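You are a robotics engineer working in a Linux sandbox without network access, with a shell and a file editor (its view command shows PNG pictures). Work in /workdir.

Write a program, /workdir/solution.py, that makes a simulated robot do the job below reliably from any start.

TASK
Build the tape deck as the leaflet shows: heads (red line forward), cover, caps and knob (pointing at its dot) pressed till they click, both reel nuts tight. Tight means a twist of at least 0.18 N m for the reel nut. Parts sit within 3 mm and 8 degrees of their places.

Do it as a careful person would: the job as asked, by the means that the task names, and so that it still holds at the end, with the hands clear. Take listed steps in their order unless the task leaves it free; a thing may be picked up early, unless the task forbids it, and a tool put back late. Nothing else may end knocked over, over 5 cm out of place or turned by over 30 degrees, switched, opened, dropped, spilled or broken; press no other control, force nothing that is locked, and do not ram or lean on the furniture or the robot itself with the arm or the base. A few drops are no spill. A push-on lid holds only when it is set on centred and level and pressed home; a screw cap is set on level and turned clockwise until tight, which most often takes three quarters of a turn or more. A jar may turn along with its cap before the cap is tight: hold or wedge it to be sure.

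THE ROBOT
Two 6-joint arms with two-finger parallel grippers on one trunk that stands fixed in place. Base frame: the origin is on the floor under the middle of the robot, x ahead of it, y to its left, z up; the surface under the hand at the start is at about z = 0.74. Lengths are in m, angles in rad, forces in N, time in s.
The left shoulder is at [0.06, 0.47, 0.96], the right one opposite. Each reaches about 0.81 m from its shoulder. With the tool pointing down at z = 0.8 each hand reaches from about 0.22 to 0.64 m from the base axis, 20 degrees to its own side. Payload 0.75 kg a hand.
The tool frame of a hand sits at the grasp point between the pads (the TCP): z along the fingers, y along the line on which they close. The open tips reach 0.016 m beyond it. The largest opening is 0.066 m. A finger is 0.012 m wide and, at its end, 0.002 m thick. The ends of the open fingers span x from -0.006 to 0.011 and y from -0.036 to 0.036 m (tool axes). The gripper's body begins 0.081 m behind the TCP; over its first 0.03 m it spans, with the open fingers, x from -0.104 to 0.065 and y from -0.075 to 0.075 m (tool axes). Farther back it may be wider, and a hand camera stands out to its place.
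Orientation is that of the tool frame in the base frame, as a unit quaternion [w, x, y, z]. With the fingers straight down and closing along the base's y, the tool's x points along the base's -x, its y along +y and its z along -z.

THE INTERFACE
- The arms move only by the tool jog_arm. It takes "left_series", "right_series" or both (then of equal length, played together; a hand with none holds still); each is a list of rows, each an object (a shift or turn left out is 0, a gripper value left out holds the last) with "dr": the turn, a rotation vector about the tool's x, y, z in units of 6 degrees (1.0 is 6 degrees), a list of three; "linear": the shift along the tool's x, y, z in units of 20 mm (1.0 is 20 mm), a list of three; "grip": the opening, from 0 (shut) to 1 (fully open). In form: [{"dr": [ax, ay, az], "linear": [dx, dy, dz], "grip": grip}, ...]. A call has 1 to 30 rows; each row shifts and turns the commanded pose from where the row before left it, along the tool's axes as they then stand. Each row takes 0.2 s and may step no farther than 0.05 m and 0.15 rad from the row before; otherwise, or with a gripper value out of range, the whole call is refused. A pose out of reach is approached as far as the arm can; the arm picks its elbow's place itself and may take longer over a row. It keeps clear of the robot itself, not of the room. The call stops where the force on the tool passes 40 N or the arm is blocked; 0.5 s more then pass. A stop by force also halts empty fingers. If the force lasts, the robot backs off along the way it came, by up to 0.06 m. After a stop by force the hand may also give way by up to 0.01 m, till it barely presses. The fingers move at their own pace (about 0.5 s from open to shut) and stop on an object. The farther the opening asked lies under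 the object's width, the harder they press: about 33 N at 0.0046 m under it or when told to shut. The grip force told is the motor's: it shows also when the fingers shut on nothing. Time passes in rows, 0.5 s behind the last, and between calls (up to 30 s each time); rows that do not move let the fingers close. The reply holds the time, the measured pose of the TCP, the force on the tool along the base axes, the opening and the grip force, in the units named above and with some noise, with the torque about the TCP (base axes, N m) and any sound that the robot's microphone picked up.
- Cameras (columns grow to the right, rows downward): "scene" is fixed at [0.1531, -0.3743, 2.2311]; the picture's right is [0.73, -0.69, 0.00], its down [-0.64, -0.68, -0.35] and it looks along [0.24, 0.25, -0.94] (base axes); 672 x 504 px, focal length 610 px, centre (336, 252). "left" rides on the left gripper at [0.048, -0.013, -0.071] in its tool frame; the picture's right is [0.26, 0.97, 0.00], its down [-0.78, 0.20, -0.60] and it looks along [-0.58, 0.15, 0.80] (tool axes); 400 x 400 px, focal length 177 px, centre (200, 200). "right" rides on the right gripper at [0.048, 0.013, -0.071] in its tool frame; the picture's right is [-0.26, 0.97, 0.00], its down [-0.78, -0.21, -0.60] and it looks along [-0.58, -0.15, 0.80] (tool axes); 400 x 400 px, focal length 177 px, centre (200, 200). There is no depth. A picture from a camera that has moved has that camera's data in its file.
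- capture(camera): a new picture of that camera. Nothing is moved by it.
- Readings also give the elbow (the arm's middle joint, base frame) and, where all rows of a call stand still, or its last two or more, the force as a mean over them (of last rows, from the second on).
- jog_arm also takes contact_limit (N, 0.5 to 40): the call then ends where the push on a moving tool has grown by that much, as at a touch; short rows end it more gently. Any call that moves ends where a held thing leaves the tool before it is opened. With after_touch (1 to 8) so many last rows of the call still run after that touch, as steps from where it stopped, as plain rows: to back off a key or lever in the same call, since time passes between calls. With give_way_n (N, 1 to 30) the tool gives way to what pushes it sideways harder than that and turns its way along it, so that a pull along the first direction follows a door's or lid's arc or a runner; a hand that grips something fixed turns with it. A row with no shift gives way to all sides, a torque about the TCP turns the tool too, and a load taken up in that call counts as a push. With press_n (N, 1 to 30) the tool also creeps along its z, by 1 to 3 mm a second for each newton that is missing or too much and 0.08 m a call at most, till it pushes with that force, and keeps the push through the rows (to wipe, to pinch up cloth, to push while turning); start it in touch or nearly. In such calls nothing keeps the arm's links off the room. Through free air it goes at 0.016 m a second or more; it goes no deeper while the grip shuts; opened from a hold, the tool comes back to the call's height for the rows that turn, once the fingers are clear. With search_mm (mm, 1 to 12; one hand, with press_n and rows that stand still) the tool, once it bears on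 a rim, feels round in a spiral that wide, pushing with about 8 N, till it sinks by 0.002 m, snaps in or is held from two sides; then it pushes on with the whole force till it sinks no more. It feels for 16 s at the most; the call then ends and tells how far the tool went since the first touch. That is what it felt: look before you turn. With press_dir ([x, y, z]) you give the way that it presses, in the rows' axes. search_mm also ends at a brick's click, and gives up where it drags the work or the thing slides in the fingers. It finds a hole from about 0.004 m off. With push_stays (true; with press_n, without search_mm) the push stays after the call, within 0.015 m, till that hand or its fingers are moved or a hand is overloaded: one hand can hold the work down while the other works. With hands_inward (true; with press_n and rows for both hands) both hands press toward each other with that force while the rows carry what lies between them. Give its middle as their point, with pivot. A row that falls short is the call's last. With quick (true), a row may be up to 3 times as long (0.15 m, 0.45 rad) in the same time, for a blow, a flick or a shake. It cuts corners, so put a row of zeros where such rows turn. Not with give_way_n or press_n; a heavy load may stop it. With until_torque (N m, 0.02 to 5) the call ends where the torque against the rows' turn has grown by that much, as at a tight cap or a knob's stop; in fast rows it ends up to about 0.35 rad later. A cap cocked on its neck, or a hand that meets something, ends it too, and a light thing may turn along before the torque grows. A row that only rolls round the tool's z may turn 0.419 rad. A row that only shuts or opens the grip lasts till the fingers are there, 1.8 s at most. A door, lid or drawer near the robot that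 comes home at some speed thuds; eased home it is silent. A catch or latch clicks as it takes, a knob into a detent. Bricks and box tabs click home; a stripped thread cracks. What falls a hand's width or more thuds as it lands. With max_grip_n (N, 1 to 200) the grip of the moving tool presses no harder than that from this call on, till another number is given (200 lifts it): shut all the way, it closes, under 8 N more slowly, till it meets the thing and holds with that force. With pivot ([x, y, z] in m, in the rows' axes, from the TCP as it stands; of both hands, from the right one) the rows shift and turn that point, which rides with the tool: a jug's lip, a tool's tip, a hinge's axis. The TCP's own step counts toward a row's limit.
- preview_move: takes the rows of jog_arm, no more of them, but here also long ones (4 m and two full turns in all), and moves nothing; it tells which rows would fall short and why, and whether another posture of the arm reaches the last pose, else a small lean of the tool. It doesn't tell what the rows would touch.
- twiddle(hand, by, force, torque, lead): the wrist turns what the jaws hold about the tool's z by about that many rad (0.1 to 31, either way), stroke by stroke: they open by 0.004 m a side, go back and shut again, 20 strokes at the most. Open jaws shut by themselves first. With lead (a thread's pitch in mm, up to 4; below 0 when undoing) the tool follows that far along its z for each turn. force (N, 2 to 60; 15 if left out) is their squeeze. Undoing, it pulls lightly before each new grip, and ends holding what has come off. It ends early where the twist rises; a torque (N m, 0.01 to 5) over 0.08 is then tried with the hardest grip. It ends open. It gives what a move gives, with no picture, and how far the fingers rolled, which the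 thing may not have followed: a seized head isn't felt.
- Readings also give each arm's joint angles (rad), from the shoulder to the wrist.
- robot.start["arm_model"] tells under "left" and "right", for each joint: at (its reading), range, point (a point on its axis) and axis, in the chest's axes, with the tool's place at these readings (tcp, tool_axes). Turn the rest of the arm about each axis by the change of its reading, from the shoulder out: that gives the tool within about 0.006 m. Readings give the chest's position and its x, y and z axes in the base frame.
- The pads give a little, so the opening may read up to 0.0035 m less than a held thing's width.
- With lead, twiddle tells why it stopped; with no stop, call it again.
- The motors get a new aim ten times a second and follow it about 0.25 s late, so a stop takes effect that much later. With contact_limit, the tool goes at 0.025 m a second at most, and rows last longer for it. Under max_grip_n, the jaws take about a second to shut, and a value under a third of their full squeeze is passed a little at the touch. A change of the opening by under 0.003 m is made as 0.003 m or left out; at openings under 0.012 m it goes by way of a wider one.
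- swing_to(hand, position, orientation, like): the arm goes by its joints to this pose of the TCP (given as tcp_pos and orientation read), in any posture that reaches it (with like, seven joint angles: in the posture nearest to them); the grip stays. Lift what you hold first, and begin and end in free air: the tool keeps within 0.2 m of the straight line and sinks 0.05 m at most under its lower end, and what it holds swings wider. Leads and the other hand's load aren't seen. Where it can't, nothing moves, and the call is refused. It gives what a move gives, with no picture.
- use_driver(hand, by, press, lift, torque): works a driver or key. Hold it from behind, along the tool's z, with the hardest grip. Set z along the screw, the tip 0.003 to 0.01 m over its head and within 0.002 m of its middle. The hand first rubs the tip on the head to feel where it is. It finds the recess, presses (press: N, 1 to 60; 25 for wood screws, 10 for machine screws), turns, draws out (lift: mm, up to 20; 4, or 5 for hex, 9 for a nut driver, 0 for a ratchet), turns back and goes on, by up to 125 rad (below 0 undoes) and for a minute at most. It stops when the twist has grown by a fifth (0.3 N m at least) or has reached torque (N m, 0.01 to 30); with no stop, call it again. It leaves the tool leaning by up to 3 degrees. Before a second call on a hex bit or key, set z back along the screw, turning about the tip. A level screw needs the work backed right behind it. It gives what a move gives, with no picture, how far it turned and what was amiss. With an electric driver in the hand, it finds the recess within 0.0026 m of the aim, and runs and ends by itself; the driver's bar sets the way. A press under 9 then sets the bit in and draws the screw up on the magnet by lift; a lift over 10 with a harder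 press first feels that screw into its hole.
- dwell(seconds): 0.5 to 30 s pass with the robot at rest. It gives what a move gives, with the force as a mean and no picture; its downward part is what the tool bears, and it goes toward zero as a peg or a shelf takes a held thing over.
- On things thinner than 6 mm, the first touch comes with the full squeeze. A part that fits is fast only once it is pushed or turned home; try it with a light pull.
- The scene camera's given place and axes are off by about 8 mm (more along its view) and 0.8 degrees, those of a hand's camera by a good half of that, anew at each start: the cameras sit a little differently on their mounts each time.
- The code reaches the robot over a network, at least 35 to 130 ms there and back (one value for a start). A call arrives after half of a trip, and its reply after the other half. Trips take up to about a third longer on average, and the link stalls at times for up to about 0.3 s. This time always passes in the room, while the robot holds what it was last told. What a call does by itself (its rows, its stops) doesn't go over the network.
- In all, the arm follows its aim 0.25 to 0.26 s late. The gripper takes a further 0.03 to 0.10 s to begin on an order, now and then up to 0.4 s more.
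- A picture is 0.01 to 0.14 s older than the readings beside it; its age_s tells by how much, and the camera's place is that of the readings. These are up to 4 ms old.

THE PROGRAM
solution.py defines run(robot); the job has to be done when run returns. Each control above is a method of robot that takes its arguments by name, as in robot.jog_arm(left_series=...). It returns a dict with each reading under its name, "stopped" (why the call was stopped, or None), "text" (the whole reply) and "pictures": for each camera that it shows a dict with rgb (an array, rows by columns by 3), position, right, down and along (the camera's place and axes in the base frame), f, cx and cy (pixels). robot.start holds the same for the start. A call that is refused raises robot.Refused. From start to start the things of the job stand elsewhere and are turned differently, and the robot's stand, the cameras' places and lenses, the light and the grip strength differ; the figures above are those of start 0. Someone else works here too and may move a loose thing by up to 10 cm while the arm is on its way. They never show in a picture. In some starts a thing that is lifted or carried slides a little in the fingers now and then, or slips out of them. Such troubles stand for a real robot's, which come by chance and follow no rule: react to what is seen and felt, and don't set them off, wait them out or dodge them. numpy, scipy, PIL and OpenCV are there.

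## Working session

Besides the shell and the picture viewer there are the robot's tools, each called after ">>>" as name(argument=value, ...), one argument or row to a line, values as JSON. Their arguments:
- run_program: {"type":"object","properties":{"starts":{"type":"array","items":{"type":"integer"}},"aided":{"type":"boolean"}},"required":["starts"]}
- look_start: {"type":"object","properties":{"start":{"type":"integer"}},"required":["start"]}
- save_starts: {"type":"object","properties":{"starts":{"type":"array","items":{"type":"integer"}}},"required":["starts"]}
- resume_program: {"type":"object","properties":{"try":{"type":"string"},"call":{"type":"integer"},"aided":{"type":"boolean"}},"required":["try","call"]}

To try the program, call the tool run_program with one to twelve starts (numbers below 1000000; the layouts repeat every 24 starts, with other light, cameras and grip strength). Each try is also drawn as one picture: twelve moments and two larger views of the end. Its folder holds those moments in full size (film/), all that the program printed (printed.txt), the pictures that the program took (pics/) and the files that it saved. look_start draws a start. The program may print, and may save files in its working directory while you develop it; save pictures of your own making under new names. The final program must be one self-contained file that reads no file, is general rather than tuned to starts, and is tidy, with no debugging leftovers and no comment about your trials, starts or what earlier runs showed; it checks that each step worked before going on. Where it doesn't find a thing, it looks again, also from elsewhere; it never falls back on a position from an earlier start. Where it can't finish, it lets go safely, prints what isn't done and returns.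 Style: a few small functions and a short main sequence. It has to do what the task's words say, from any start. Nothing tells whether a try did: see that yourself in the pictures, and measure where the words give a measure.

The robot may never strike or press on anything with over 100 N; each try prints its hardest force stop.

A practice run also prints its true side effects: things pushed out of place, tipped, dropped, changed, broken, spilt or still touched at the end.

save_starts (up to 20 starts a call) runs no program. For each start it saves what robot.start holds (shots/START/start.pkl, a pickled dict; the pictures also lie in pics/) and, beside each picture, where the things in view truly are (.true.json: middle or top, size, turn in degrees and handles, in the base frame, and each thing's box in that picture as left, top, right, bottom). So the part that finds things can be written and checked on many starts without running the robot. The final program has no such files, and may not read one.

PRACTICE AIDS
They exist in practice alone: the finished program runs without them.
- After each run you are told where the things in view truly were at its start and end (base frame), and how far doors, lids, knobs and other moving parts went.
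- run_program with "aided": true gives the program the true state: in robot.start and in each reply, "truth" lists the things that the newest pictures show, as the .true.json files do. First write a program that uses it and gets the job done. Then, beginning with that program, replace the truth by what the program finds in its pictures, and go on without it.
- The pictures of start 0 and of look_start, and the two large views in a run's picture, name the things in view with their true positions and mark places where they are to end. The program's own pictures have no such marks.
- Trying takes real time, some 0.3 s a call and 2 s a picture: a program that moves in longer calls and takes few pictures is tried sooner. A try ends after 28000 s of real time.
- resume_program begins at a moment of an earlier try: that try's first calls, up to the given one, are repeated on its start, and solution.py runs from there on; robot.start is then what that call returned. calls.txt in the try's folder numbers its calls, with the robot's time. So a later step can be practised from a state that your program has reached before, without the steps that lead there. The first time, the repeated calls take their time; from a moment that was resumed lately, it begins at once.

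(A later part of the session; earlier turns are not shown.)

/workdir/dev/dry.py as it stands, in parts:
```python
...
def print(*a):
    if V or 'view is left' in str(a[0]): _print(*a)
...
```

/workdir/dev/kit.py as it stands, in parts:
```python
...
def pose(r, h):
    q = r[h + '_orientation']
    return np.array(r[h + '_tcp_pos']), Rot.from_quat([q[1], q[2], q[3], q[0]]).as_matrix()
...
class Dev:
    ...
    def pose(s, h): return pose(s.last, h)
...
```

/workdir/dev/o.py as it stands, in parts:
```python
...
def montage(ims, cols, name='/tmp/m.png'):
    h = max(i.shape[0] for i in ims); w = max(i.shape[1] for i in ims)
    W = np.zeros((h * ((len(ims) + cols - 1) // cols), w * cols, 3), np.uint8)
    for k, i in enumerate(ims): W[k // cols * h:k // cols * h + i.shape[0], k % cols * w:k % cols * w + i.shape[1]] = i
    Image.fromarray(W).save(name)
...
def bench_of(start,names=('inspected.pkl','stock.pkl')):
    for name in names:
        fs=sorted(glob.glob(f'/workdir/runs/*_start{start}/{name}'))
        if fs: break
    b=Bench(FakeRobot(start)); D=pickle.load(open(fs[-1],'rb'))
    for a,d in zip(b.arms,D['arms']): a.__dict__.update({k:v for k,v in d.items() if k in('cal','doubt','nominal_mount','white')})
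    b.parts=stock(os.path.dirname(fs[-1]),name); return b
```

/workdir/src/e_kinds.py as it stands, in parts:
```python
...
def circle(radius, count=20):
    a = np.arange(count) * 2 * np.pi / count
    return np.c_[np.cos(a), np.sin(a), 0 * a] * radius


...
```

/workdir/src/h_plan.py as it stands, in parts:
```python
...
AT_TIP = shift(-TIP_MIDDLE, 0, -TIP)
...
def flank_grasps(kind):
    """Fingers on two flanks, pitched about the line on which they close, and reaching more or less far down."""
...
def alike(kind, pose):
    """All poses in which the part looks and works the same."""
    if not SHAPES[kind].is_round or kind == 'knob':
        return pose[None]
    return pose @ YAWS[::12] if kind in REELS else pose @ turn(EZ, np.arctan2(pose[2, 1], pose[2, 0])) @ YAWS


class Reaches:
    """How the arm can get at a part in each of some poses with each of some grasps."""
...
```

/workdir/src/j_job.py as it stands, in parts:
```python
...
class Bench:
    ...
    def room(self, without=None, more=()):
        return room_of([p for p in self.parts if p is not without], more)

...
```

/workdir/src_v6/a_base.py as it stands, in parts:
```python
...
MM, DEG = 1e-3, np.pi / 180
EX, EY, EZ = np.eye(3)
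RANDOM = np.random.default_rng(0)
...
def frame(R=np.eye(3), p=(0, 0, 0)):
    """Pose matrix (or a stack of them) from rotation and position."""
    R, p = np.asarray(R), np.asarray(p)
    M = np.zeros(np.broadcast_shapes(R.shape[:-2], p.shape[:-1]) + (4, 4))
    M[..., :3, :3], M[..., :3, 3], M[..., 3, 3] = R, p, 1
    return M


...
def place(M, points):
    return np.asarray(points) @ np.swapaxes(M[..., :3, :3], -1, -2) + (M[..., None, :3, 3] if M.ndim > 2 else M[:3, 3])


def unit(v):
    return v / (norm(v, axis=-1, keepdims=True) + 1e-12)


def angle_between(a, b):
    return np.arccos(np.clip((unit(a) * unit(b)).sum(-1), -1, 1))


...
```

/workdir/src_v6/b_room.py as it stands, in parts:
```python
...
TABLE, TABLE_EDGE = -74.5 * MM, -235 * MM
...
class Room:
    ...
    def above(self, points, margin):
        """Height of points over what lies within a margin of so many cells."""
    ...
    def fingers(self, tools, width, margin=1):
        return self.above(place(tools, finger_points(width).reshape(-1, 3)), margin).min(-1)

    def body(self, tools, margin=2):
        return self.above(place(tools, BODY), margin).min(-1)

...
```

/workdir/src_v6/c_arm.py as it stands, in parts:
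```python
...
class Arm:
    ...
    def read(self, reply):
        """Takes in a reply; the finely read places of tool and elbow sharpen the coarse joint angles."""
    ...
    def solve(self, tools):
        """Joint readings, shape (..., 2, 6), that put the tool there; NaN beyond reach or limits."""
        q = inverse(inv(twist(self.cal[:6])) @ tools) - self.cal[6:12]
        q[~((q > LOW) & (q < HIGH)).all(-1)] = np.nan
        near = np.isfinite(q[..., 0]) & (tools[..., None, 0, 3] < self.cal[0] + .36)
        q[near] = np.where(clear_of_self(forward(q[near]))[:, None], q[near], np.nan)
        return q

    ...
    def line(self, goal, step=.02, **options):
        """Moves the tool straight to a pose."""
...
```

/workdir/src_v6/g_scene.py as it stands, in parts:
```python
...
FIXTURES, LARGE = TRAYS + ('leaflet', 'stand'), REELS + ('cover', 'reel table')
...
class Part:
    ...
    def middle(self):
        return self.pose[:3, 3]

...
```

```bash
cd /workdir && cat dev/hooks.py dev/cfg.py dev/exp8.py dev/dry.py dev/top.py dev/o.py dev/edit.py; ls runs | tail -30
```

```text
# ==== development hooks
import pickle, time, sys, glob, os, traceback
np.set_printoptions(precision=2, suppress=True, linewidth=220)
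_log = open('dev.txt', 'w'); _calls = open('jog.txt', 'w'); _meta = open('meta.pkl', 'wb'); _state = dict(n=0, clock=0, truth=None)
def say(*a): print('%4d %5.0f' % (_state['n'], _state['clock']), *a, file=_log, flush=True)
def note(**k): pickle.dump(dict(k, n=_state['n']), _meta); _meta.flush()
class Proxy:
    def __init__(self, robot): self.robot, self.start, self.Refused = robot, robot.start, robot.Refused
    def __getattr__(self, name):
        def call(**k):
            if _state['clock'] > _state.get('limit', 1e9): raise TimeoutError('dev time limit')
            r = getattr(self.robot, name)(**k); _state['n'] += 1; _state['clock'] = r.get('clock', _state['clock']); _state['truth'] = r.get('truth'); return r
        return call
_snap = Arm.snap
def _snap2(self):
    p = _snap(self); p.n = _state['n']
    note(pic=True, arm=self.name, q=p.q, width=p.width, f=p.focal, cal=self.cal, mount=self.nominal_mount, white=getattr(self, 'white', None), by=sys._getframe(1).f_code.co_name + '<' + sys._getframe(2).f_code.co_name, truth=_state['truth'])
    return p
Arm.snap = _snap2
_jog = Arm.jog
def _jog2(self, rows, **o):
    r = _jog(self, rows, **o); o = {k: v for k, v in o.items() if k not in ('press_dir', 'pivot')}
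    print(_state['n'], r['clock'], self.name[0], sys._getframe(1).f_code.co_name, len(rows), o or '', r['stopped'] or '', 'q', np.round(self.q * 1e3).astype(int), 'tip', place(self.tool(), [TIP_MIDDLE, 0, TIP]) * 1e3, 'w %.1f' % (self.width * 1e3), 'F', r[self.name + '_force'], 'T', r[self.name + '_ft_torque'], 'G', r[self.name + '_grip_force'],
          '|', ' / '.join(l for l in r['text'].split('\n') if not l.startswith(('left_', 'right_', 'chest', 'clock'))), file=_calls, flush=True)
    return r
Arm.jog = _jog2
def _signature(rgb): return cv2.resize(np.float32(rgb), (32, 24), interpolation=cv2.INTER_AREA)
def save(job, name):
    pickle.dump(dict(sig=_state.get('sig'), n=_state['n'], arms=[{k: v for k, v in a.__dict__.items() if k in ('cal', 'doubt', 'nominal_mount', 'white', 'lag', 'opening', 'load', 'q', 'width')} for a in job.arms],
                     parts=[{k: v for k, v in p.__dict__.items() if k != 'shape'} for p in job.parts]), open(name, 'wb'))
def load(job, D, moving=False):
    for a, d in zip(job.arms, D['arms']): a.__dict__.update({k: v for k, v in d.items() if moving or k in ('cal', 'doubt', 'nominal_mount', 'white')})
    job.parts = []
    for d in D['parts']: p = Part(d['kind'], d['pose'], d['score']); p.__dict__.update(d); job.parts.append(p)
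def begin(robot):
    """A job after its survey, from an earlier run of this start if there is one."""
    sig = _signature(robot.start['pictures']['scene']['rgb']); job = Bench(Proxy(robot))
    for f in sorted(glob.glob('/workdir/runs/*/inspected.pkl'))[::-1] * CACHE + sorted(glob.glob('/workdir/runs/*/stock.pkl'))[::-1] * CACHE:
        g = os.path.dirname(f) + '/pics/000_scene.png'
        if os.path.exists(g) and abs(_signature(cv2.imread(g)[..., ::-1]) - sig).mean() < .7:
            D = pickle.load(open(f, 'rb'))
            load(job, D); say('loaded', f); _state['start'] = int(f.split('start')[-1].split('/')[0])
            for a in job.arms: a.park(job.room())
            return job
    job.survey(); save(job, 'stock.pkl'); return job
_print = print
def print(*a, **k):
    if 'file' in k: _print(*a, **k)
    else: say('PRINT', *a)
RESUME, INSPECT, ONLY, CACHE, LIMIT = None, False, (14, 16), True, 130
def inspect_all(bench):
    say('missing', missing(bench.parts))
    for kind in missing(bench.parts):
        bench.seek(kind)
    for p in sorted([p for p in bench.parts if p.kind not in FIXTURES and not p.checked], key=lambda p: p.middle[1]):
        if p in bench.parts:
            try:
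                q = bench.inspect(p)
                if not q or q.kind != p.kind: say('LOST', p.kind); bench.seek(p.kind, p.middle)
            except Trouble as e: say('TROUBLE', e)
    say('missing', missing(bench.parts))
    save(bench, 'inspected.pkl')
def run(robot):
    try:
        first = 0
        if RESUME:
            folder = glob.glob('/workdir/runs/' + RESUME[0])[0]
            fake = Proxy(robot); fake.start = pickle.load(open('/workdir/shots/%d/start.pkl' % (int(folder.split('start')[-1]) % 24), 'rb'))
            bench = Bench(fake); D = pickle.load(open(folder + '/after%d.pkl' % RESUME[1], 'rb')); load(bench, D, True); _state['n'] = D['n']; first = RESUME[1] + 1
        else:
            bench = begin(robot)
            globals()['SQUEEZE'] = 200
            if INSPECT: _state['limit'] = 1500; inspect_all(bench)
        for i, step in list(enumerate(STEPS))[first:]:
            if ONLY and i not in ONLY: continue
            say('=====', i, step.kind); _state['limit'] = _state['clock'] + (LIMIT + 400 if i > 17 else LIMIT)
            try:
                do_step(bench, step)
            except Trouble as e:
                say('FAILED', e); _print('FAILED', i, e)
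            save(bench, 'after%d.pkl' % i)
    except Exception as e:
        say(traceback.format_exc()); _print('CRASH', repr(e))
"""Dry run: perfect vision and motion. dry.py [-v] starts..."""
exec(open('/workdir/dev/o.py').read())
import traceback
V='-v' in sys.argv; G={}; log=[]
def say(*a):
    if V: print(*a)
    if a[0]=='move': log.append(' %s%d%s[%.0f]'%(a[1][0],np.degrees(np.arccos(min(1,-a[3][2]))),'/' if a[7][2]<.99 else '',float(a[8].split()[1])))
    if a[0]=='next': log.append('>%d%s'%(np.degrees(np.arccos(min(1,-a[6][2]))),'' if a[1] else '_'))
    if a[0]=='stroke': log.append(' %s%s'%(a[1][0],a[2][6:]))
    if a[0]=='TROUBLE': log.append(' !!'+str(a[1]))
def follow(self,path,**o):
    path=np.array(path)
    if len(path) and abs(np.diff(np.r_[[self.q],path],axis=0)).max()>.6: log.append(' JUMP(%s)'%sys._getframe(2).f_code.co_name)
    self.q=path[-1].copy(); self.reply=dict(self.reply,stopped=None)
    if 'until_torque' in o: G['n']=G.get('n',0)+1; self.reply['stopped']='x' if G['n']%5 in(4,0) else None
    return self.reply
Arm.follow=follow
def settle(self,goal,**k): self.q=self.nearest(goal); return True
Arm.settle=settle
def press(self,force,rows=2,**o): self.rise(-G.pop('h',0)); self.clicked=True; self.reply['stopped']='x'
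Arm.press=press
def grip(self,w,**o): self.opening,self.load=min(w,OPEN),None; self.width=self.opening if w else G.get('w',0)
Arm.grip=grip
class Pic:
    n=0
    def from_hand(s): return s
Arm.snap=lambda self:Pic()
def search(shape,pics,starts,*a,**k):
    M=starts[0].copy()
    if len(starts)==12 and shape is SHAPES['reel nut']: M[2,3]=.037
    return M,1.
def agreement(*a): return [1.]
_approach,_line_up,_inspect=approach,line_up,Bench.inspect
def approach(move,hull): G['w']=.012 if move.at_rim else move.width; _approach(move,hull)
def line_up(part,move,h): G['h']=h-.002; _line_up(part,move,h)
_watch=watch
def watch(bench,reel,move): _watch(bench,reel,move); return place(move.arm.tool()@inv(move.grasp),-6*MM*EZ)
def inspect(self,s): G['s']=s; return _inspect(self,s)
Bench.inspect=inspect
def identify(kind,*a): return Part(kind,G['s'].pose,1.)
_print=print
def print(*a):
    if V or 'view is left' in str(a[0]): _print(*a)
for s in [int(a) for a in sys.argv[1:] if a[0]!='-']:
    b=bench_of(s); log.clear(); t=time.time()
    for step in STEPS:
        log.append(' | '+step.kind[:4])
        if not any(p.kind==step.kind and not p.fitted for p in b.parts): log.append(' MISSING'); continue
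        try: p=bring(b,step,0); secure(b,p,step); p.fitted=True
        except Trouble as e:
            log.append(' !!FAIL '+str(e))
            if V: traceback.print_exc()
            p=min([p for p in b.parts if p.kind==step.kind and not p.fitted],key=lambda p:norm(p.middle-step.goal[:3,3])); log.append(' at %s'%np.int32(p.middle*1e3)); p.pose=step.goal; p.fitted=True
            for a in b.arms: a.grip(OPEN); a.q=np.r_[0,-.75,1.9,0,1,0]
    _print(s,'%.0fs'%(time.time()-t),''.join(log),flush=True)
exec(open('/workdir/dev/o.py').read())
def top(s,run=None,cell=.0017,xr=(-.24,.26),yr=(-.5,.62)):
    run=run or (22 if s>=60 else 20); R=Run(run,s); b=bench_of(s)
    ps=[R.pic(n) for n in R.by('look<survey')]
    im=np.ascontiguousarray(ortho(ps,TABLE+.008,cell,xr,yr)); px=lambda P:np.int32(np.c_[(yr[1]-P[:,1])/cell,(xr[1]-P[:,0])/cell])
    for p in b.parts:
        cv2.polylines(im,[cv2.convexHull(px(place(p.pose,p.shape.hull)))],True,(0,255,255) if p.kind not in FIXTURES else (255,255,0))
    cv2.polylines(im,[cv2.convexHull(px(DECK[0]))],True,(255,0,255))
    for a in b.arms:
        for r in (.6,.7): cv2.polylines(im,[px(a.cal[:3]+circle(r,90))],True,(0,255,0))
    cv2.putText(im,str(s),(3,15),0,.6,(255,255,255),2); return im
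if __name__=='__main__': montage([top(int(s)) for s in sys.argv[1:]],2)
import os,glob,json,pickle,time,sys,copy
from PIL import Image
for _f in sorted(glob.glob('/workdir/src/*.py')): exec(compile(open(_f).read(),_f,'exec'))
np.set_printoptions(precision=3, suppress=True, linewidth=220)
def say(*a): print(*a)
class FakeRobot:
    def __init__(s,n): s.start=pickle.load(open(f'/workdir/shots/{n%24}/start.pkl','rb'))
def loadrun(run,start=None,own=False):
    d=glob.glob(f'/workdir/runs/{run:03d}_start{"*" if start is None else start}')[0] if isinstance(run,int) else run
    D=pickle.load(open(d+'/dump.pkl','rb')); n=int(d.split('start')[-1].split('_')[0]); arms={}
    for k,v in D['arms'].items():
        a=arms[k]=Arm(FakeRobot(n),k); a.cal,a.doubt,a.nominal_mount=v['cal'],v['doubt'],v['nominal_mount']
    pics=[]
    for i,p in enumerate(D['pics']):
        a=arms[p['arm']]; a.q,a.width=p['q'],p['width']; c=a.cal
        if own: a.cal=p['cal']
        P=Picture(a,dict(rgb=p['rgb'],f=p['f'],cx=200,cy=200)); P.tag=p['tag']; P.index=i; P.cal0=p['cal']; pics.append(P); a.cal=c
    return arms,pics,D
def truth(n): return json.load(open(glob.glob(f'/workdir/shots/{n%24}/pics/*scene*.true.json')[0]))['things']
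def montage(ims, cols, name='/tmp/m.png'):
    h = max(i.shape[0] for i in ims); w = max(i.shape[1] for i in ims)
    W = np.zeros((h * ((len(ims) + cols - 1) // cols), w * cols, 3), np.uint8)
    for k, i in enumerate(ims): W[k // cols * h:k // cols * h + i.shape[0], k % cols * w:k % cols * w + i.shape[1]] = i
    Image.fromarray(W).save(name)
def overlay(p,pts=(),k=1,text='',centre=None,rad=None,size=200,gamma=1):
    if centre is None: A=np.array([[k,0,(k-1)/2],[0,k,(k-1)/2.]]); n=int(400*k)
    else:
        Y=place(p.view,np.array(centre)); u=p.pixels(Y); k=size/2/(rad/norm(Y)*p.focal*(norm(Y)/Y[2])**1.5); n=size; A=np.array([[k,0,n/2-k*u[0]],[0,k,n/2-k*u[1]]])
    im=cv2.warpAffine(255*(p.rgb/255)**gamma,A,(n,n),flags=cv2.INTER_CUBIC).clip(0,255).astype(np.uint8)
    for X,c in zip(pts,[(255,0,255),(0,255,255),(0,255,0),(255,255,0)]*20):
        X=np.asarray(X)
        if not len(X): continue
        uv=X if X.shape[-1]==2 else p.project(X)
        for u in np.clip(uv@A[:,:2].T+A[:,2],-99,3000): cv2.circle(im,np.int32(u*16),11,c,-1,cv2.LINE_AA,4)
    cv2.putText(im,str(text),(3,13),0,.45,(255,255,0),1); return im

_loadrun=loadrun
def loadrun(run,start=None,own=False):
    arms,pics,D=_loadrun(run,start,own)
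    for p,d in zip(pics,D['pics']): p.truth=d.get('truth')
    for a in arms.values(): a.white=D['arms'][a.name].get('white') if D['arms'][a.name].get('white') is not None else plate_colour([p for p in pics if p.arm is a][:8]) if any(p.arm is a for p in pics) else None
    return arms,pics,D

NAME={'roller spacer':'spacer','roller cap':'cap','head cover':'cover'}
def seen_edges(shape,M,p):
    E=shape.edges; eye=place(inv(M),p.camera[:3,3]); f=lambda n:((eye-E[:,:3])*n).sum(1)>0
    a,b=f(E[:,6:9]),f(E[:,9:12]); return place(M,E[(a^b)|(a&b&(E[:,12]>0)),:3])
def marks(shape,M,p):
    o=[np.zeros((0,3))]; eye=place(inv(M),p.camera[:3,3])
    for k,S in shape.spots.items():
        if k in('red','steel') and k!=shape.paint: o.append(place(M,S[(S[:,6]>0)&(((eye-S[:,:3])*S[:,3:6]).sum(1)>0),:3]))
    if 'green' in shape.spots and shape.paint!='green': o.append(place(M,[[0,0,-.018]]))
    return np.concatenate(o)
def show(shape,M,p,text='',size=160,gamma=.8):
    return overlay(p,[seen_edges(shape,M,p),marks(shape,M,p)],text=text,centre=M[:3,3],rad=shape.size.max()*.6+.012,size=size,gamma=gamma)

def ortho(pics,z=TABLE,cell=.002,xr=(-.28,.42),yr=(-.62,.68)):
    x,y=np.meshgrid(np.arange(xr[1],xr[0],-cell),np.arange(yr[1],yr[0],-cell),indexing='ij'); P=np.stack([x,y,0*x+z],-1); A=0;W=1e-12
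    for p in pics:
        uv=p.project(P); d=p.camera[:3,3]-P; w=sample(p.free,uv)*(d[...,2]/norm(d,axis=-1))**30*(place(p.view,P)[...,2]>.02)
        A=A+sample(p.rgb,uv)*w[...,None]; W=W+w
    return np.uint8(np.clip(A/W[...,None],0,255))

def runfolder(run,start): return glob.glob(f'/workdir/runs/{run:03d}_start{start}*')[0]
def metas(run,start):
    f=open(runfolder(run,start)+'/meta.pkl','rb'); o=[]
    while True:
        try: o.append(pickle.load(f))
        except Exception: return o
class Run:
    def __init__(s,run,start):
        s.dir=runfolder(run,start); s.meta=metas(run,start); s.pics={m['n']:m for m in s.meta if m.get('pic')}; s.files=dict(zip(s.pics,sorted(glob.glob(s.dir+'/pics/*.png'),key=lambda f:int(os.path.basename(f).split('_')[0]))[-len(s.pics):])); s.robot=FakeRobot(start); s.arms={k:Arm(s.robot,k) for k in('left','right')}
    def pic(s,n):
        m=s.pics[n]; a=copy.copy(s.arms[m['arm']]); a.cal,a.nominal_mount,a.q,a.width,a.white=m['cal'],m['mount'],m['q'],m['width'],m['white']
        P=Picture(a,dict(rgb=np.array(Image.open(s.files[n]).convert('RGB')),f=m['f'],cx=200,cy=200)); P.n=n; P.by=m['by']; P.truth=m['truth']; return P
    def by(s,word): return [n for n,m in s.pics.items() if word in m['by']]

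def note(**k): pass
def stock(d,name='stock.pkl'):
    D=pickle.load(open(getattr(d,'dir',d)+'/'+name,'rb')); o=[]
    for d in D['parts']: p=Part(d['kind'],d['pose'],d['score']); p.__dict__.update(d); o.append(p)
    return o
def bench_of(start,names=('inspected.pkl','stock.pkl')):
    for name in names:
        fs=sorted(glob.glob(f'/workdir/runs/*_start{start}/{name}'))
        if fs: break
    b=Bench(FakeRobot(start)); D=pickle.load(open(fs[-1],'rb'))
    for a,d in zip(b.arms,D['arms']): a.__dict__.update({k:v for k,v in d.items() if k in('cal','doubt','nominal_mount','white')})
    b.parts=stock(os.path.dirname(fs[-1]),name); return b
def sub(f,a,b,n=1):
    f='/workdir/src/'+[x for x in __import__('os').listdir('/workdir/src') if x.startswith(f)][0]
    s=open(f).read(); assert s.count(a)>=1,(f,a); open(f,'w').write(s.replace(a,b) if n==0 else s.replace(a,b,n))
def between(f,a,b,new):
    f='/workdir/src/'+[x for x in __import__('os').listdir('/workdir/src') if x.startswith(f)][0]
    s=open(f).read(); i=s.index(a); j=len(s) if b is None else s.index(b,i+1); open(f,'w').write(s[:i]+new+s[j:])
020_start57
020_start58
020_start59
021_start48
021_start50
021_start53
021_start54
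022_start60
022_start61
022_start62
022_start63
022_start64
022_start65
022_start66
022_start67
022_start68
022_start69
022_start70
022_start71
023_start61
023_start62
023_start63
023_start65
023_start66
023_start71
024_start61
024_start62
024_start63
024_start70
024_start71
```

```bash
cd /workdir && export OMP_NUM_THREADS=1 OPENBLAS_NUM_THREADS=1 && python3 dev/top.py 67 68 59 49 && (python3 dev/dry.py 61 67 68 > /tmp/d1.txt 2>&1 & python3 dev/dry.py 59 49 71 > /tmp/d2.txt 2>&1; wait; cat /tmp/d1.txt /tmp/d2.txt)
```

```text
61 24s  | eras r29[1]>29 | reco l49[3]>49 | play r40[3]>40 | cove l49[2]>49 | knob r7[0]>7 | spac r0[0]>0 | spac r37[3]>37 | spac !!FAIL no way to grasp the spacer at [ 56 382 -69] | guid r7[0]>7 | guid r7[0]>7 | pinc r7[0]>7 | cap r7[0]>7 | cap r7[0]>7 | cap r7[0]>7 | reel l45[3]>44 | reel r7[0]>7 | full l61/[2]>87 | empt r5[0]>4 | reel r7[0]>7 r120 | reel r7[0]>7 r120
67 37s  | eras r50[4]>40 | reco r40[4]>40 | play l0[20]>0_ l39[16]>50_ l9[11]>9_ r59[8]>59 | cove !!FAIL no way to grasp the cover at [-99 449 -56] | knob r25[1]>7 | spac l37[2]>37 | spac !!FAIL no way to grasp the spacer at [ -9 456 -69] | spac !!FAIL no way to grasp the spacer at [124 464 -69] | guid r7[0]>7 | guid r7[0]>7 | pinc r10[1]>22 | cap r7[0]>7 | cap r7[0]>7 | cap r7[0]>7 | reel r15[0]>15 | reel !!FAIL no way to grasp the reel table at [-105  609  -66] | full l61/[3]>87 | empt r5[0]>4 | reel r7[0]>7 r120 | reel r7[0]>7 r120
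68 35s  | eras l50[7]>50_ r29[1]>29 | reco l9[11]>10_ l30[7]>59_ r9[0]>9 | play l30[7]>59_ r9[0]>9 | cove !!FAIL no way to grasp the cover at [-100  537  -56] | knob r15[0]>15 | spac r22[1]>22 | spac l52[9]>52_ r0[0]>0 | spac l52[9]>52_ r0[0]>0 | guid !!FAIL no way to grasp the guide roller at [ 133 -211  -67] | guid r7[0]>7 | pinc r7[0]>7 | cap r7[0]>7 | cap r7[0]>7 | cap r7[0]>7 | reel !!FAIL no way to grasp the reel table at [  9 471 -66] | reel r15[1]>15 | full l65/[4]>87 | empt r4[0]>4 | reel r22[0]>22 r110 | reel r7[0]>7 r120
59 48s  | eras !!FAIL no way to grasp the erase head at [ 27 208 -64] | reco l40[6]>50_ r9[0]>9 | play l40[11]>50_ r0[5]>0_ r50[2]>40 | cove !!FAIL no way to grasp the cover at [-21 554 -56] | knob l45[6]>45_ r22[1]>22 | spac r7[0]>7 | spac l45[6]>44_ r0[0]>0 | spac l44[6]>44_ r0[0]>0 | guid !!FAIL no way to grasp the guide roller at [ 160 -240  -67] | guid r22[1]>22 | pinc !!FAIL no way to grasp the pinch roller at [  13 -407  -67] | cap r7[0]>7 | cap r7[0]>7 | cap r7[0]>7 | reel !!FAIL no way to grasp the reel table at [103 535 -66] | reel r29[1]>29 | full l57/[4]>87 | empt r4[0]>4 | reel r22[0]>22 r120 | reel r7[0]>7 r120
49 35s  | eras l40[6]>40_ r29[1]>29 | reco !!FAIL no way to grasp the record head at [115 393 -64] | play l40[13]>50_ r0[8]>0_ r50[5]>40_ r9[0]>9 | cove !!FAIL no way to grasp the cover at [-158  513  -56] | knob l30[1]>29 | spac l30[2]>29 | spac r22[1]>22 | spac l45[7]>44_ r0[0]>0 | guid r7[0]>7 | guid r7[0]>7 | pinc r7[0]>7 | cap r7[0]>7 | cap r7[0]>7 | cap r7[0]>7 | reel !!FAIL no way to grasp the reel table at [-10 515 -66] | reel r15[0]>15 | full l61/[4]>87 | empt r5[0]>4 | reel r37[2]>52 r110 | reel r7[0]>7 r120
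71 31s  | eras !!FAIL no way to grasp the erase head at [ 14 221 -64] | reco l60[8]>29_ l40[1]>40 | play l49[4]>49 | cove l40[3]>40 | knob !!FAIL no way to grasp the knob at [-143  210  -61] | spac l15[1]>15 | spac r0[0]>0 | spac l22[4]>22_ r0[0]>0 | guid !!FAIL no way to grasp the guide roller at [ 132 -211  -67] | guid r0[1]>37 | pinc r7[0]>7 | cap r30[1]>29 | cap r7[0]>7 | cap r7[0]>7 | reel l45[2]>44 | reel r15[0]>15 | full l61/[2]>87 | empt r15[0]>15 | reel r45[2]>44 r60 | reel r15[0]>15 r120
```

View /tmp/m.png

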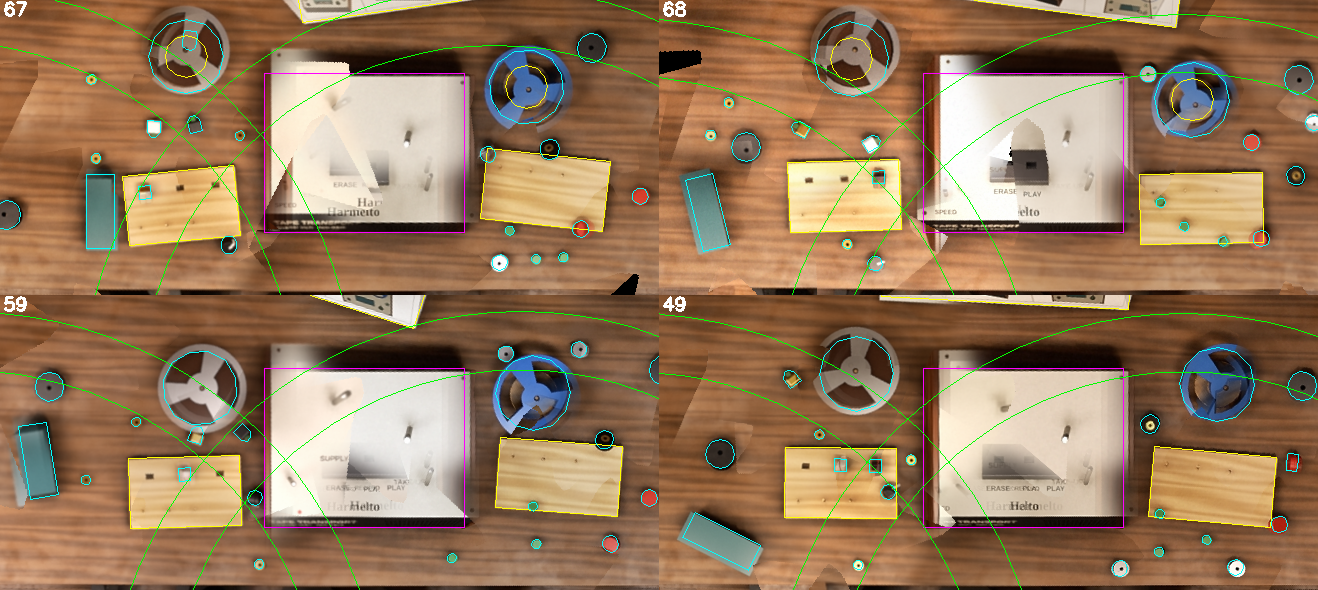

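```bash
cd /workdir && export OMP_NUM_THREADS=1 OPENBLAS_NUM_THREADS=1 && cat > dev/cramp.py <<'E'
exec(open('/workdir/dev/o.py').read())
CASES=[(71,14,221),(55,6,291),(59,27,208),(62,175,312),(65,18,298),(68,132,-211),(71,132,-211),(59,160,-240),(51,173,-95),(65,166,-36),(62,194,109),(71,-143,210),(63,-91,184),(62,-47,285),(59,13,-407),(66,12,-424)]
def case(s,x,y):
    b=bench_of(s); p=min([p for p in b.parts if p.kind not in FIXTURES],key=lambda p:norm(p.middle[:2]-np.array([x,y])*MM)); return b,p
def draw(s,x,y,cell=.0008,half=.12):
    b,p=case(s,x,y); room=b.room(p); c=p.middle
    X,Y=np.meshgrid(np.arange(c[0]+half,c[0]-half,-cell),np.arange(c[1]+half,c[1]-half,-cell),indexing='ij')
    h=-room.above(np.stack([X,Y,0*X+TABLE],-1),0) if not room.roofs else None
    roofs,room.roofs=room.roofs,[]; h=-room.above(np.stack([X,Y,0*X+TABLE],-1),0)
    im=cv2.applyColorMap(np.uint8(np.clip(h/.11*255,0,255)),cv2.COLORMAP_JET)[...,::-1].copy()
    px=lambda P:np.int32(np.c_[(c[1]+half-P[:,1])/cell,(c[0]+half-P[:,0])/cell])
    for m,r,_ in roofs: cv2.polylines(im,[px(m+circle(r,60))],True,(255,255,255))
    cv2.polylines(im,[cv2.convexHull(px(place(p.pose,p.shape.hull)))],True,(255,0,255),2)
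    for a in b.arms:
        d=unit((a.cal[:3]-c)*[1,1,0]); cv2.line(im,*map(tuple,px(np.array([c+d*.09,c+d*.115])).tolist()),(255,255,255),2)
        cv2.putText(im,'%d'%(1e3*norm((a.cal[:3]-c)[:2])),tuple(px(np.array([c+d*.08]))[0].tolist()),0,.4,(255,255,255),1)
    cv2.putText(im,'%d %s up %s'%(s,p.kind,np.round(p.pose[2,:3],1)),(3,15),0,.42,(255,255,255),1); return im
if __name__=='__main__': montage([draw(*c) for c in CASES],4)
E
python3 dev/cramp.py
```

```text
(no output)
```

View /tmp/m.png

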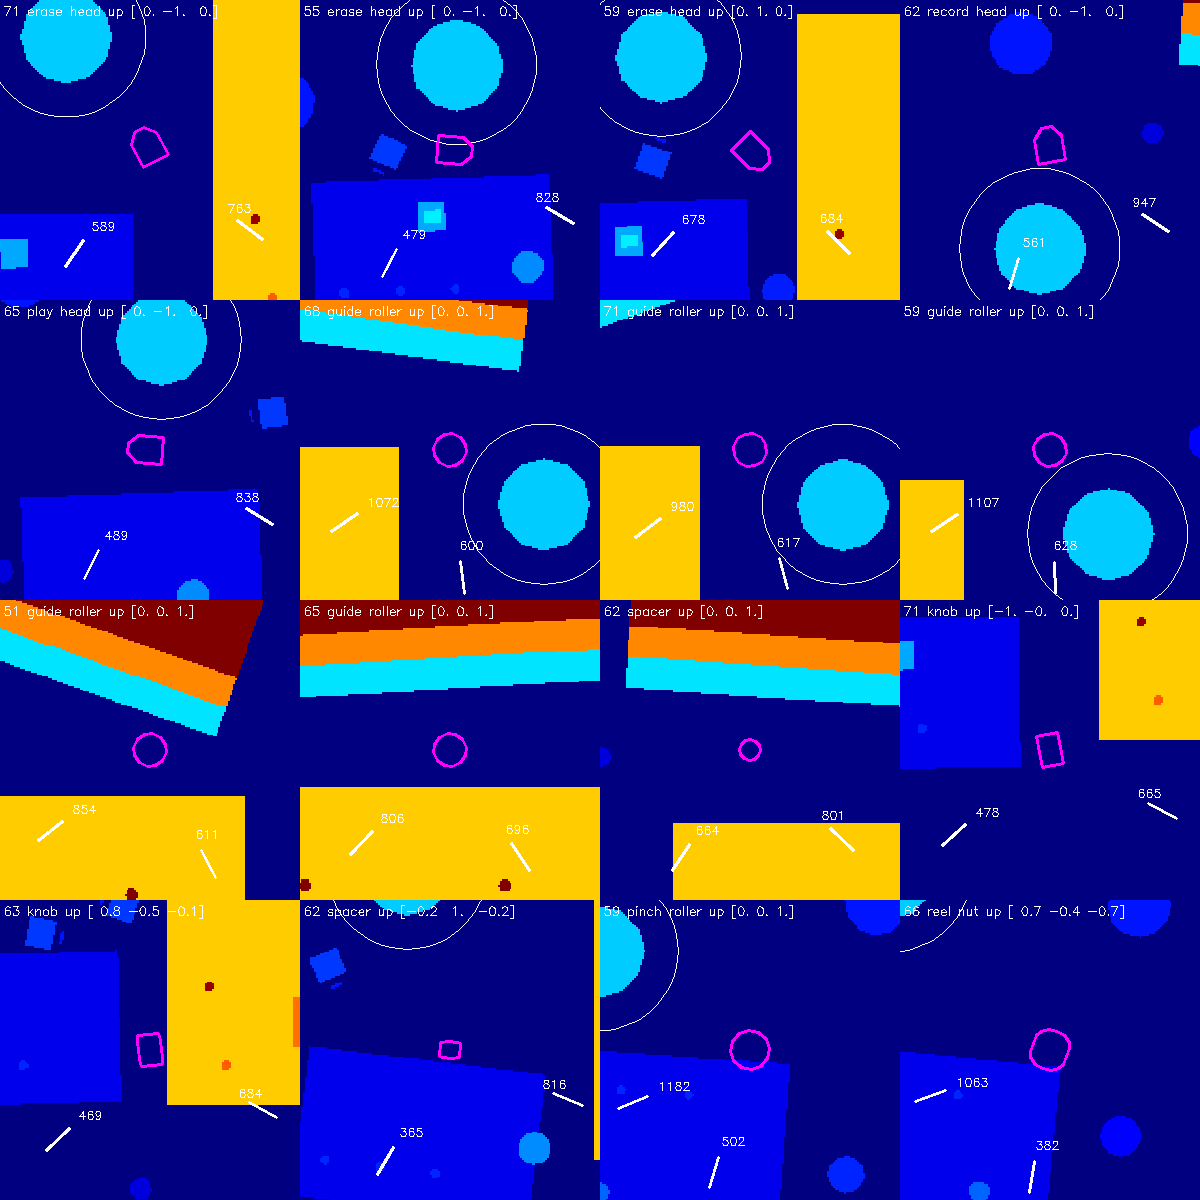

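```bash
cd /workdir && export OMP_NUM_THREADS=1 OPENBLAS_NUM_THREADS=1 && cat > dev/cramp2.py <<'E'
exec(open('/workdir/dev/cramp.py').read().split("if __name__")[0])
def rough(part,n=60000):
    shape=part.shape
    if shape.is_round:
        a=RANDOM.uniform(0,2*np.pi,n); normals=np.c_[np.cos(a),np.sin(a),0*a]; normals[::5]=EZ
    else: normals=np.r_[np.eye(3),-np.eye(3)][RANDOM.integers(6,size=n)]
    normals=normals@part.pose[:3,:3].T
    y=unit(normals+RANDOM.normal(size=(n,3))*ROLL*RANDOM.random((n,1)))
    z=RANDOM.normal(size=(n,3)); z[:,2]=-abs(z[:,2])*1.5; z=unit(z-y*(z*y).sum(1)[:,None]); x=np.cross(y,z)
    R=np.stack([x,y,z],-1); hull=place(part.pose,shape.hull)-part.middle
    off=np.c_[RANDOM.uniform(-5,5,n),np.zeros(n),RANDOM.uniform(-4,7,n)]*MM
    tools=frame(R,part.middle)@frame(p=off)@AT_TIP
    width=2*abs(y@hull[:8 if not shape.is_round else None].T).max(1)
    return tools,width,angle_between(y,normals),off
for c in CASES:
    b,p=case(*c); room=b.room(p); out=[]
    for arm in b.arms:
        r=Reaches(arm,alike(p.kind,p.pose),flank_grasps(p.kind),room,p.shape.hull); out.append(int(np.isfinite(r.cost).sum()))
    s=''
    for ROLL in (0,.3):
      tools,width,roll,off=rough(p)
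      for arm in b.arms:
        q=arm.solve(tools); i=np.nonzero(np.isfinite(q[...,0]).any(1)&(roll<.5))[0]; best=[]
        free=np.full(len(tools),-1.)
        for w in np.unique(np.ceil(width[i]*1e3)):
            j=i[np.ceil(width[i]*1e3)==w]; free[j]=np.minimum(room.fingers(tools[j],w*MM+4*MM,1),room.body(tools[j],1))
        k=np.nonzero(free>.5*MM)[0]
        s+=' | %s %d'%(arm.name[0],len(k))
        if len(k): j=k[np.argmin(roll[k]+20*abs(off[k,0])-20*off[k,2])]; s+=' tilt %.0f roll %.0f off %s'%(np.degrees(np.arccos(-tools[j,2,2])),np.degrees(roll[j]),np.int32(off[j]*1e3))
    print(c,p.kind,out,s,flush=True)
E
python3 dev/cramp2.py
```

```text
(71, 14, 221) erase head [5, 0]  | l 7415 tilt 9 roll 0 off [0 0 6] | r 0 | l 6583 tilt 18 roll 0 off [0 0 6] | r 0
(55, 6, 291) erase head [0, 0]  | l 2034 tilt 33 roll 0 off [0 0 6] | r 0 | l 1496 tilt 29 roll 0 off [0 0 6] | r 0
(59, 27, 208) erase head [0, 0]  | l 1169 tilt 36 roll 0 off [0 0 6] | r 0 | l 1202 tilt 38 roll 0 off [0 0 6] | r 0
(62, 175, 312) record head [0, 0]  | l 265 tilt 8 roll 0 off [0 0 4] | r 0 | l 284 tilt 8 roll 1 off [3 0 5] | r 0
(65, 18, 298) play head [0, 0]  | l 8185 tilt 24 roll 0 off [0 0 6] | r 0 | l 7279 tilt 2 roll 0 off [0 0 6] | r 0
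(68, 132, -211) guide roller [0, 0]  | l 0 | r 56 tilt 8 roll 0 off [-1  0  5] | l 0 | r 23 tilt 12 roll 1 off [-2  0  3]
(71, 132, -211) guide roller [0, 0]  | l 0 | r 1 tilt 12 roll 0 off [-4  0  2] | l 0 | r 2 tilt 12 roll 0 off [-4  0 -3]
(59, 160, -240) guide roller [0, 0]  | l 0 | r 0 | l 0 | r 1 tilt 13 roll 10 off [-4  0  0]
(51, 173, -95) guide roller [0, 0]  | l 0 | r 9 tilt 10 roll 0 off [4 0 5] | l 0 | r 4 tilt 11 roll 0 off [-3  0  5]
(65, 166, -36) guide roller [0, 0]  | l 0 | r 0 | l 0 | r 0
(62, 194, 109) spacer [0, 0]  | l 5 tilt 31 roll 0 off [-2  0  0] | r 0 | l 7 tilt 31 roll 2 off [-2  0  0] | r 0
(71, -143, 210) knob [228, 9]  | l 14632 tilt 16 roll 0 off [0 0 6] | r 410 tilt 27 roll 0 off [0 0 4] | l 11562 tilt 11 roll 0 off [0 0 6] | r 698 tilt 27 roll 2 off [0 0 4]
(63, -91, 184) knob [116, 0]  | l 3142 tilt 48 roll 0 off [0 0 6] | r 0 | l 2599 tilt 28 roll 0 off [0 0 6] | r 0
(62, -47, 285) spacer [190, 0]  | l 3285 tilt 3 roll 0 off [0 0 6] | r 0 | l 2835 tilt 3 roll 1 off [0 0 6] | r 0
(59, 13, -407) pinch roller [0, 0]  | l 0 | r 601 tilt 18 roll 0 off [0 0 4] | l 0 | r 714 tilt 1 roll 2 off [-2  0  5]
(66, 12, -424) reel nut [0, 682]  | l 0 | r 16517 tilt 23 roll 0 off [0 0 6] | l 0 | r 15650 tilt 30 roll 0 off [0 0 6]
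```

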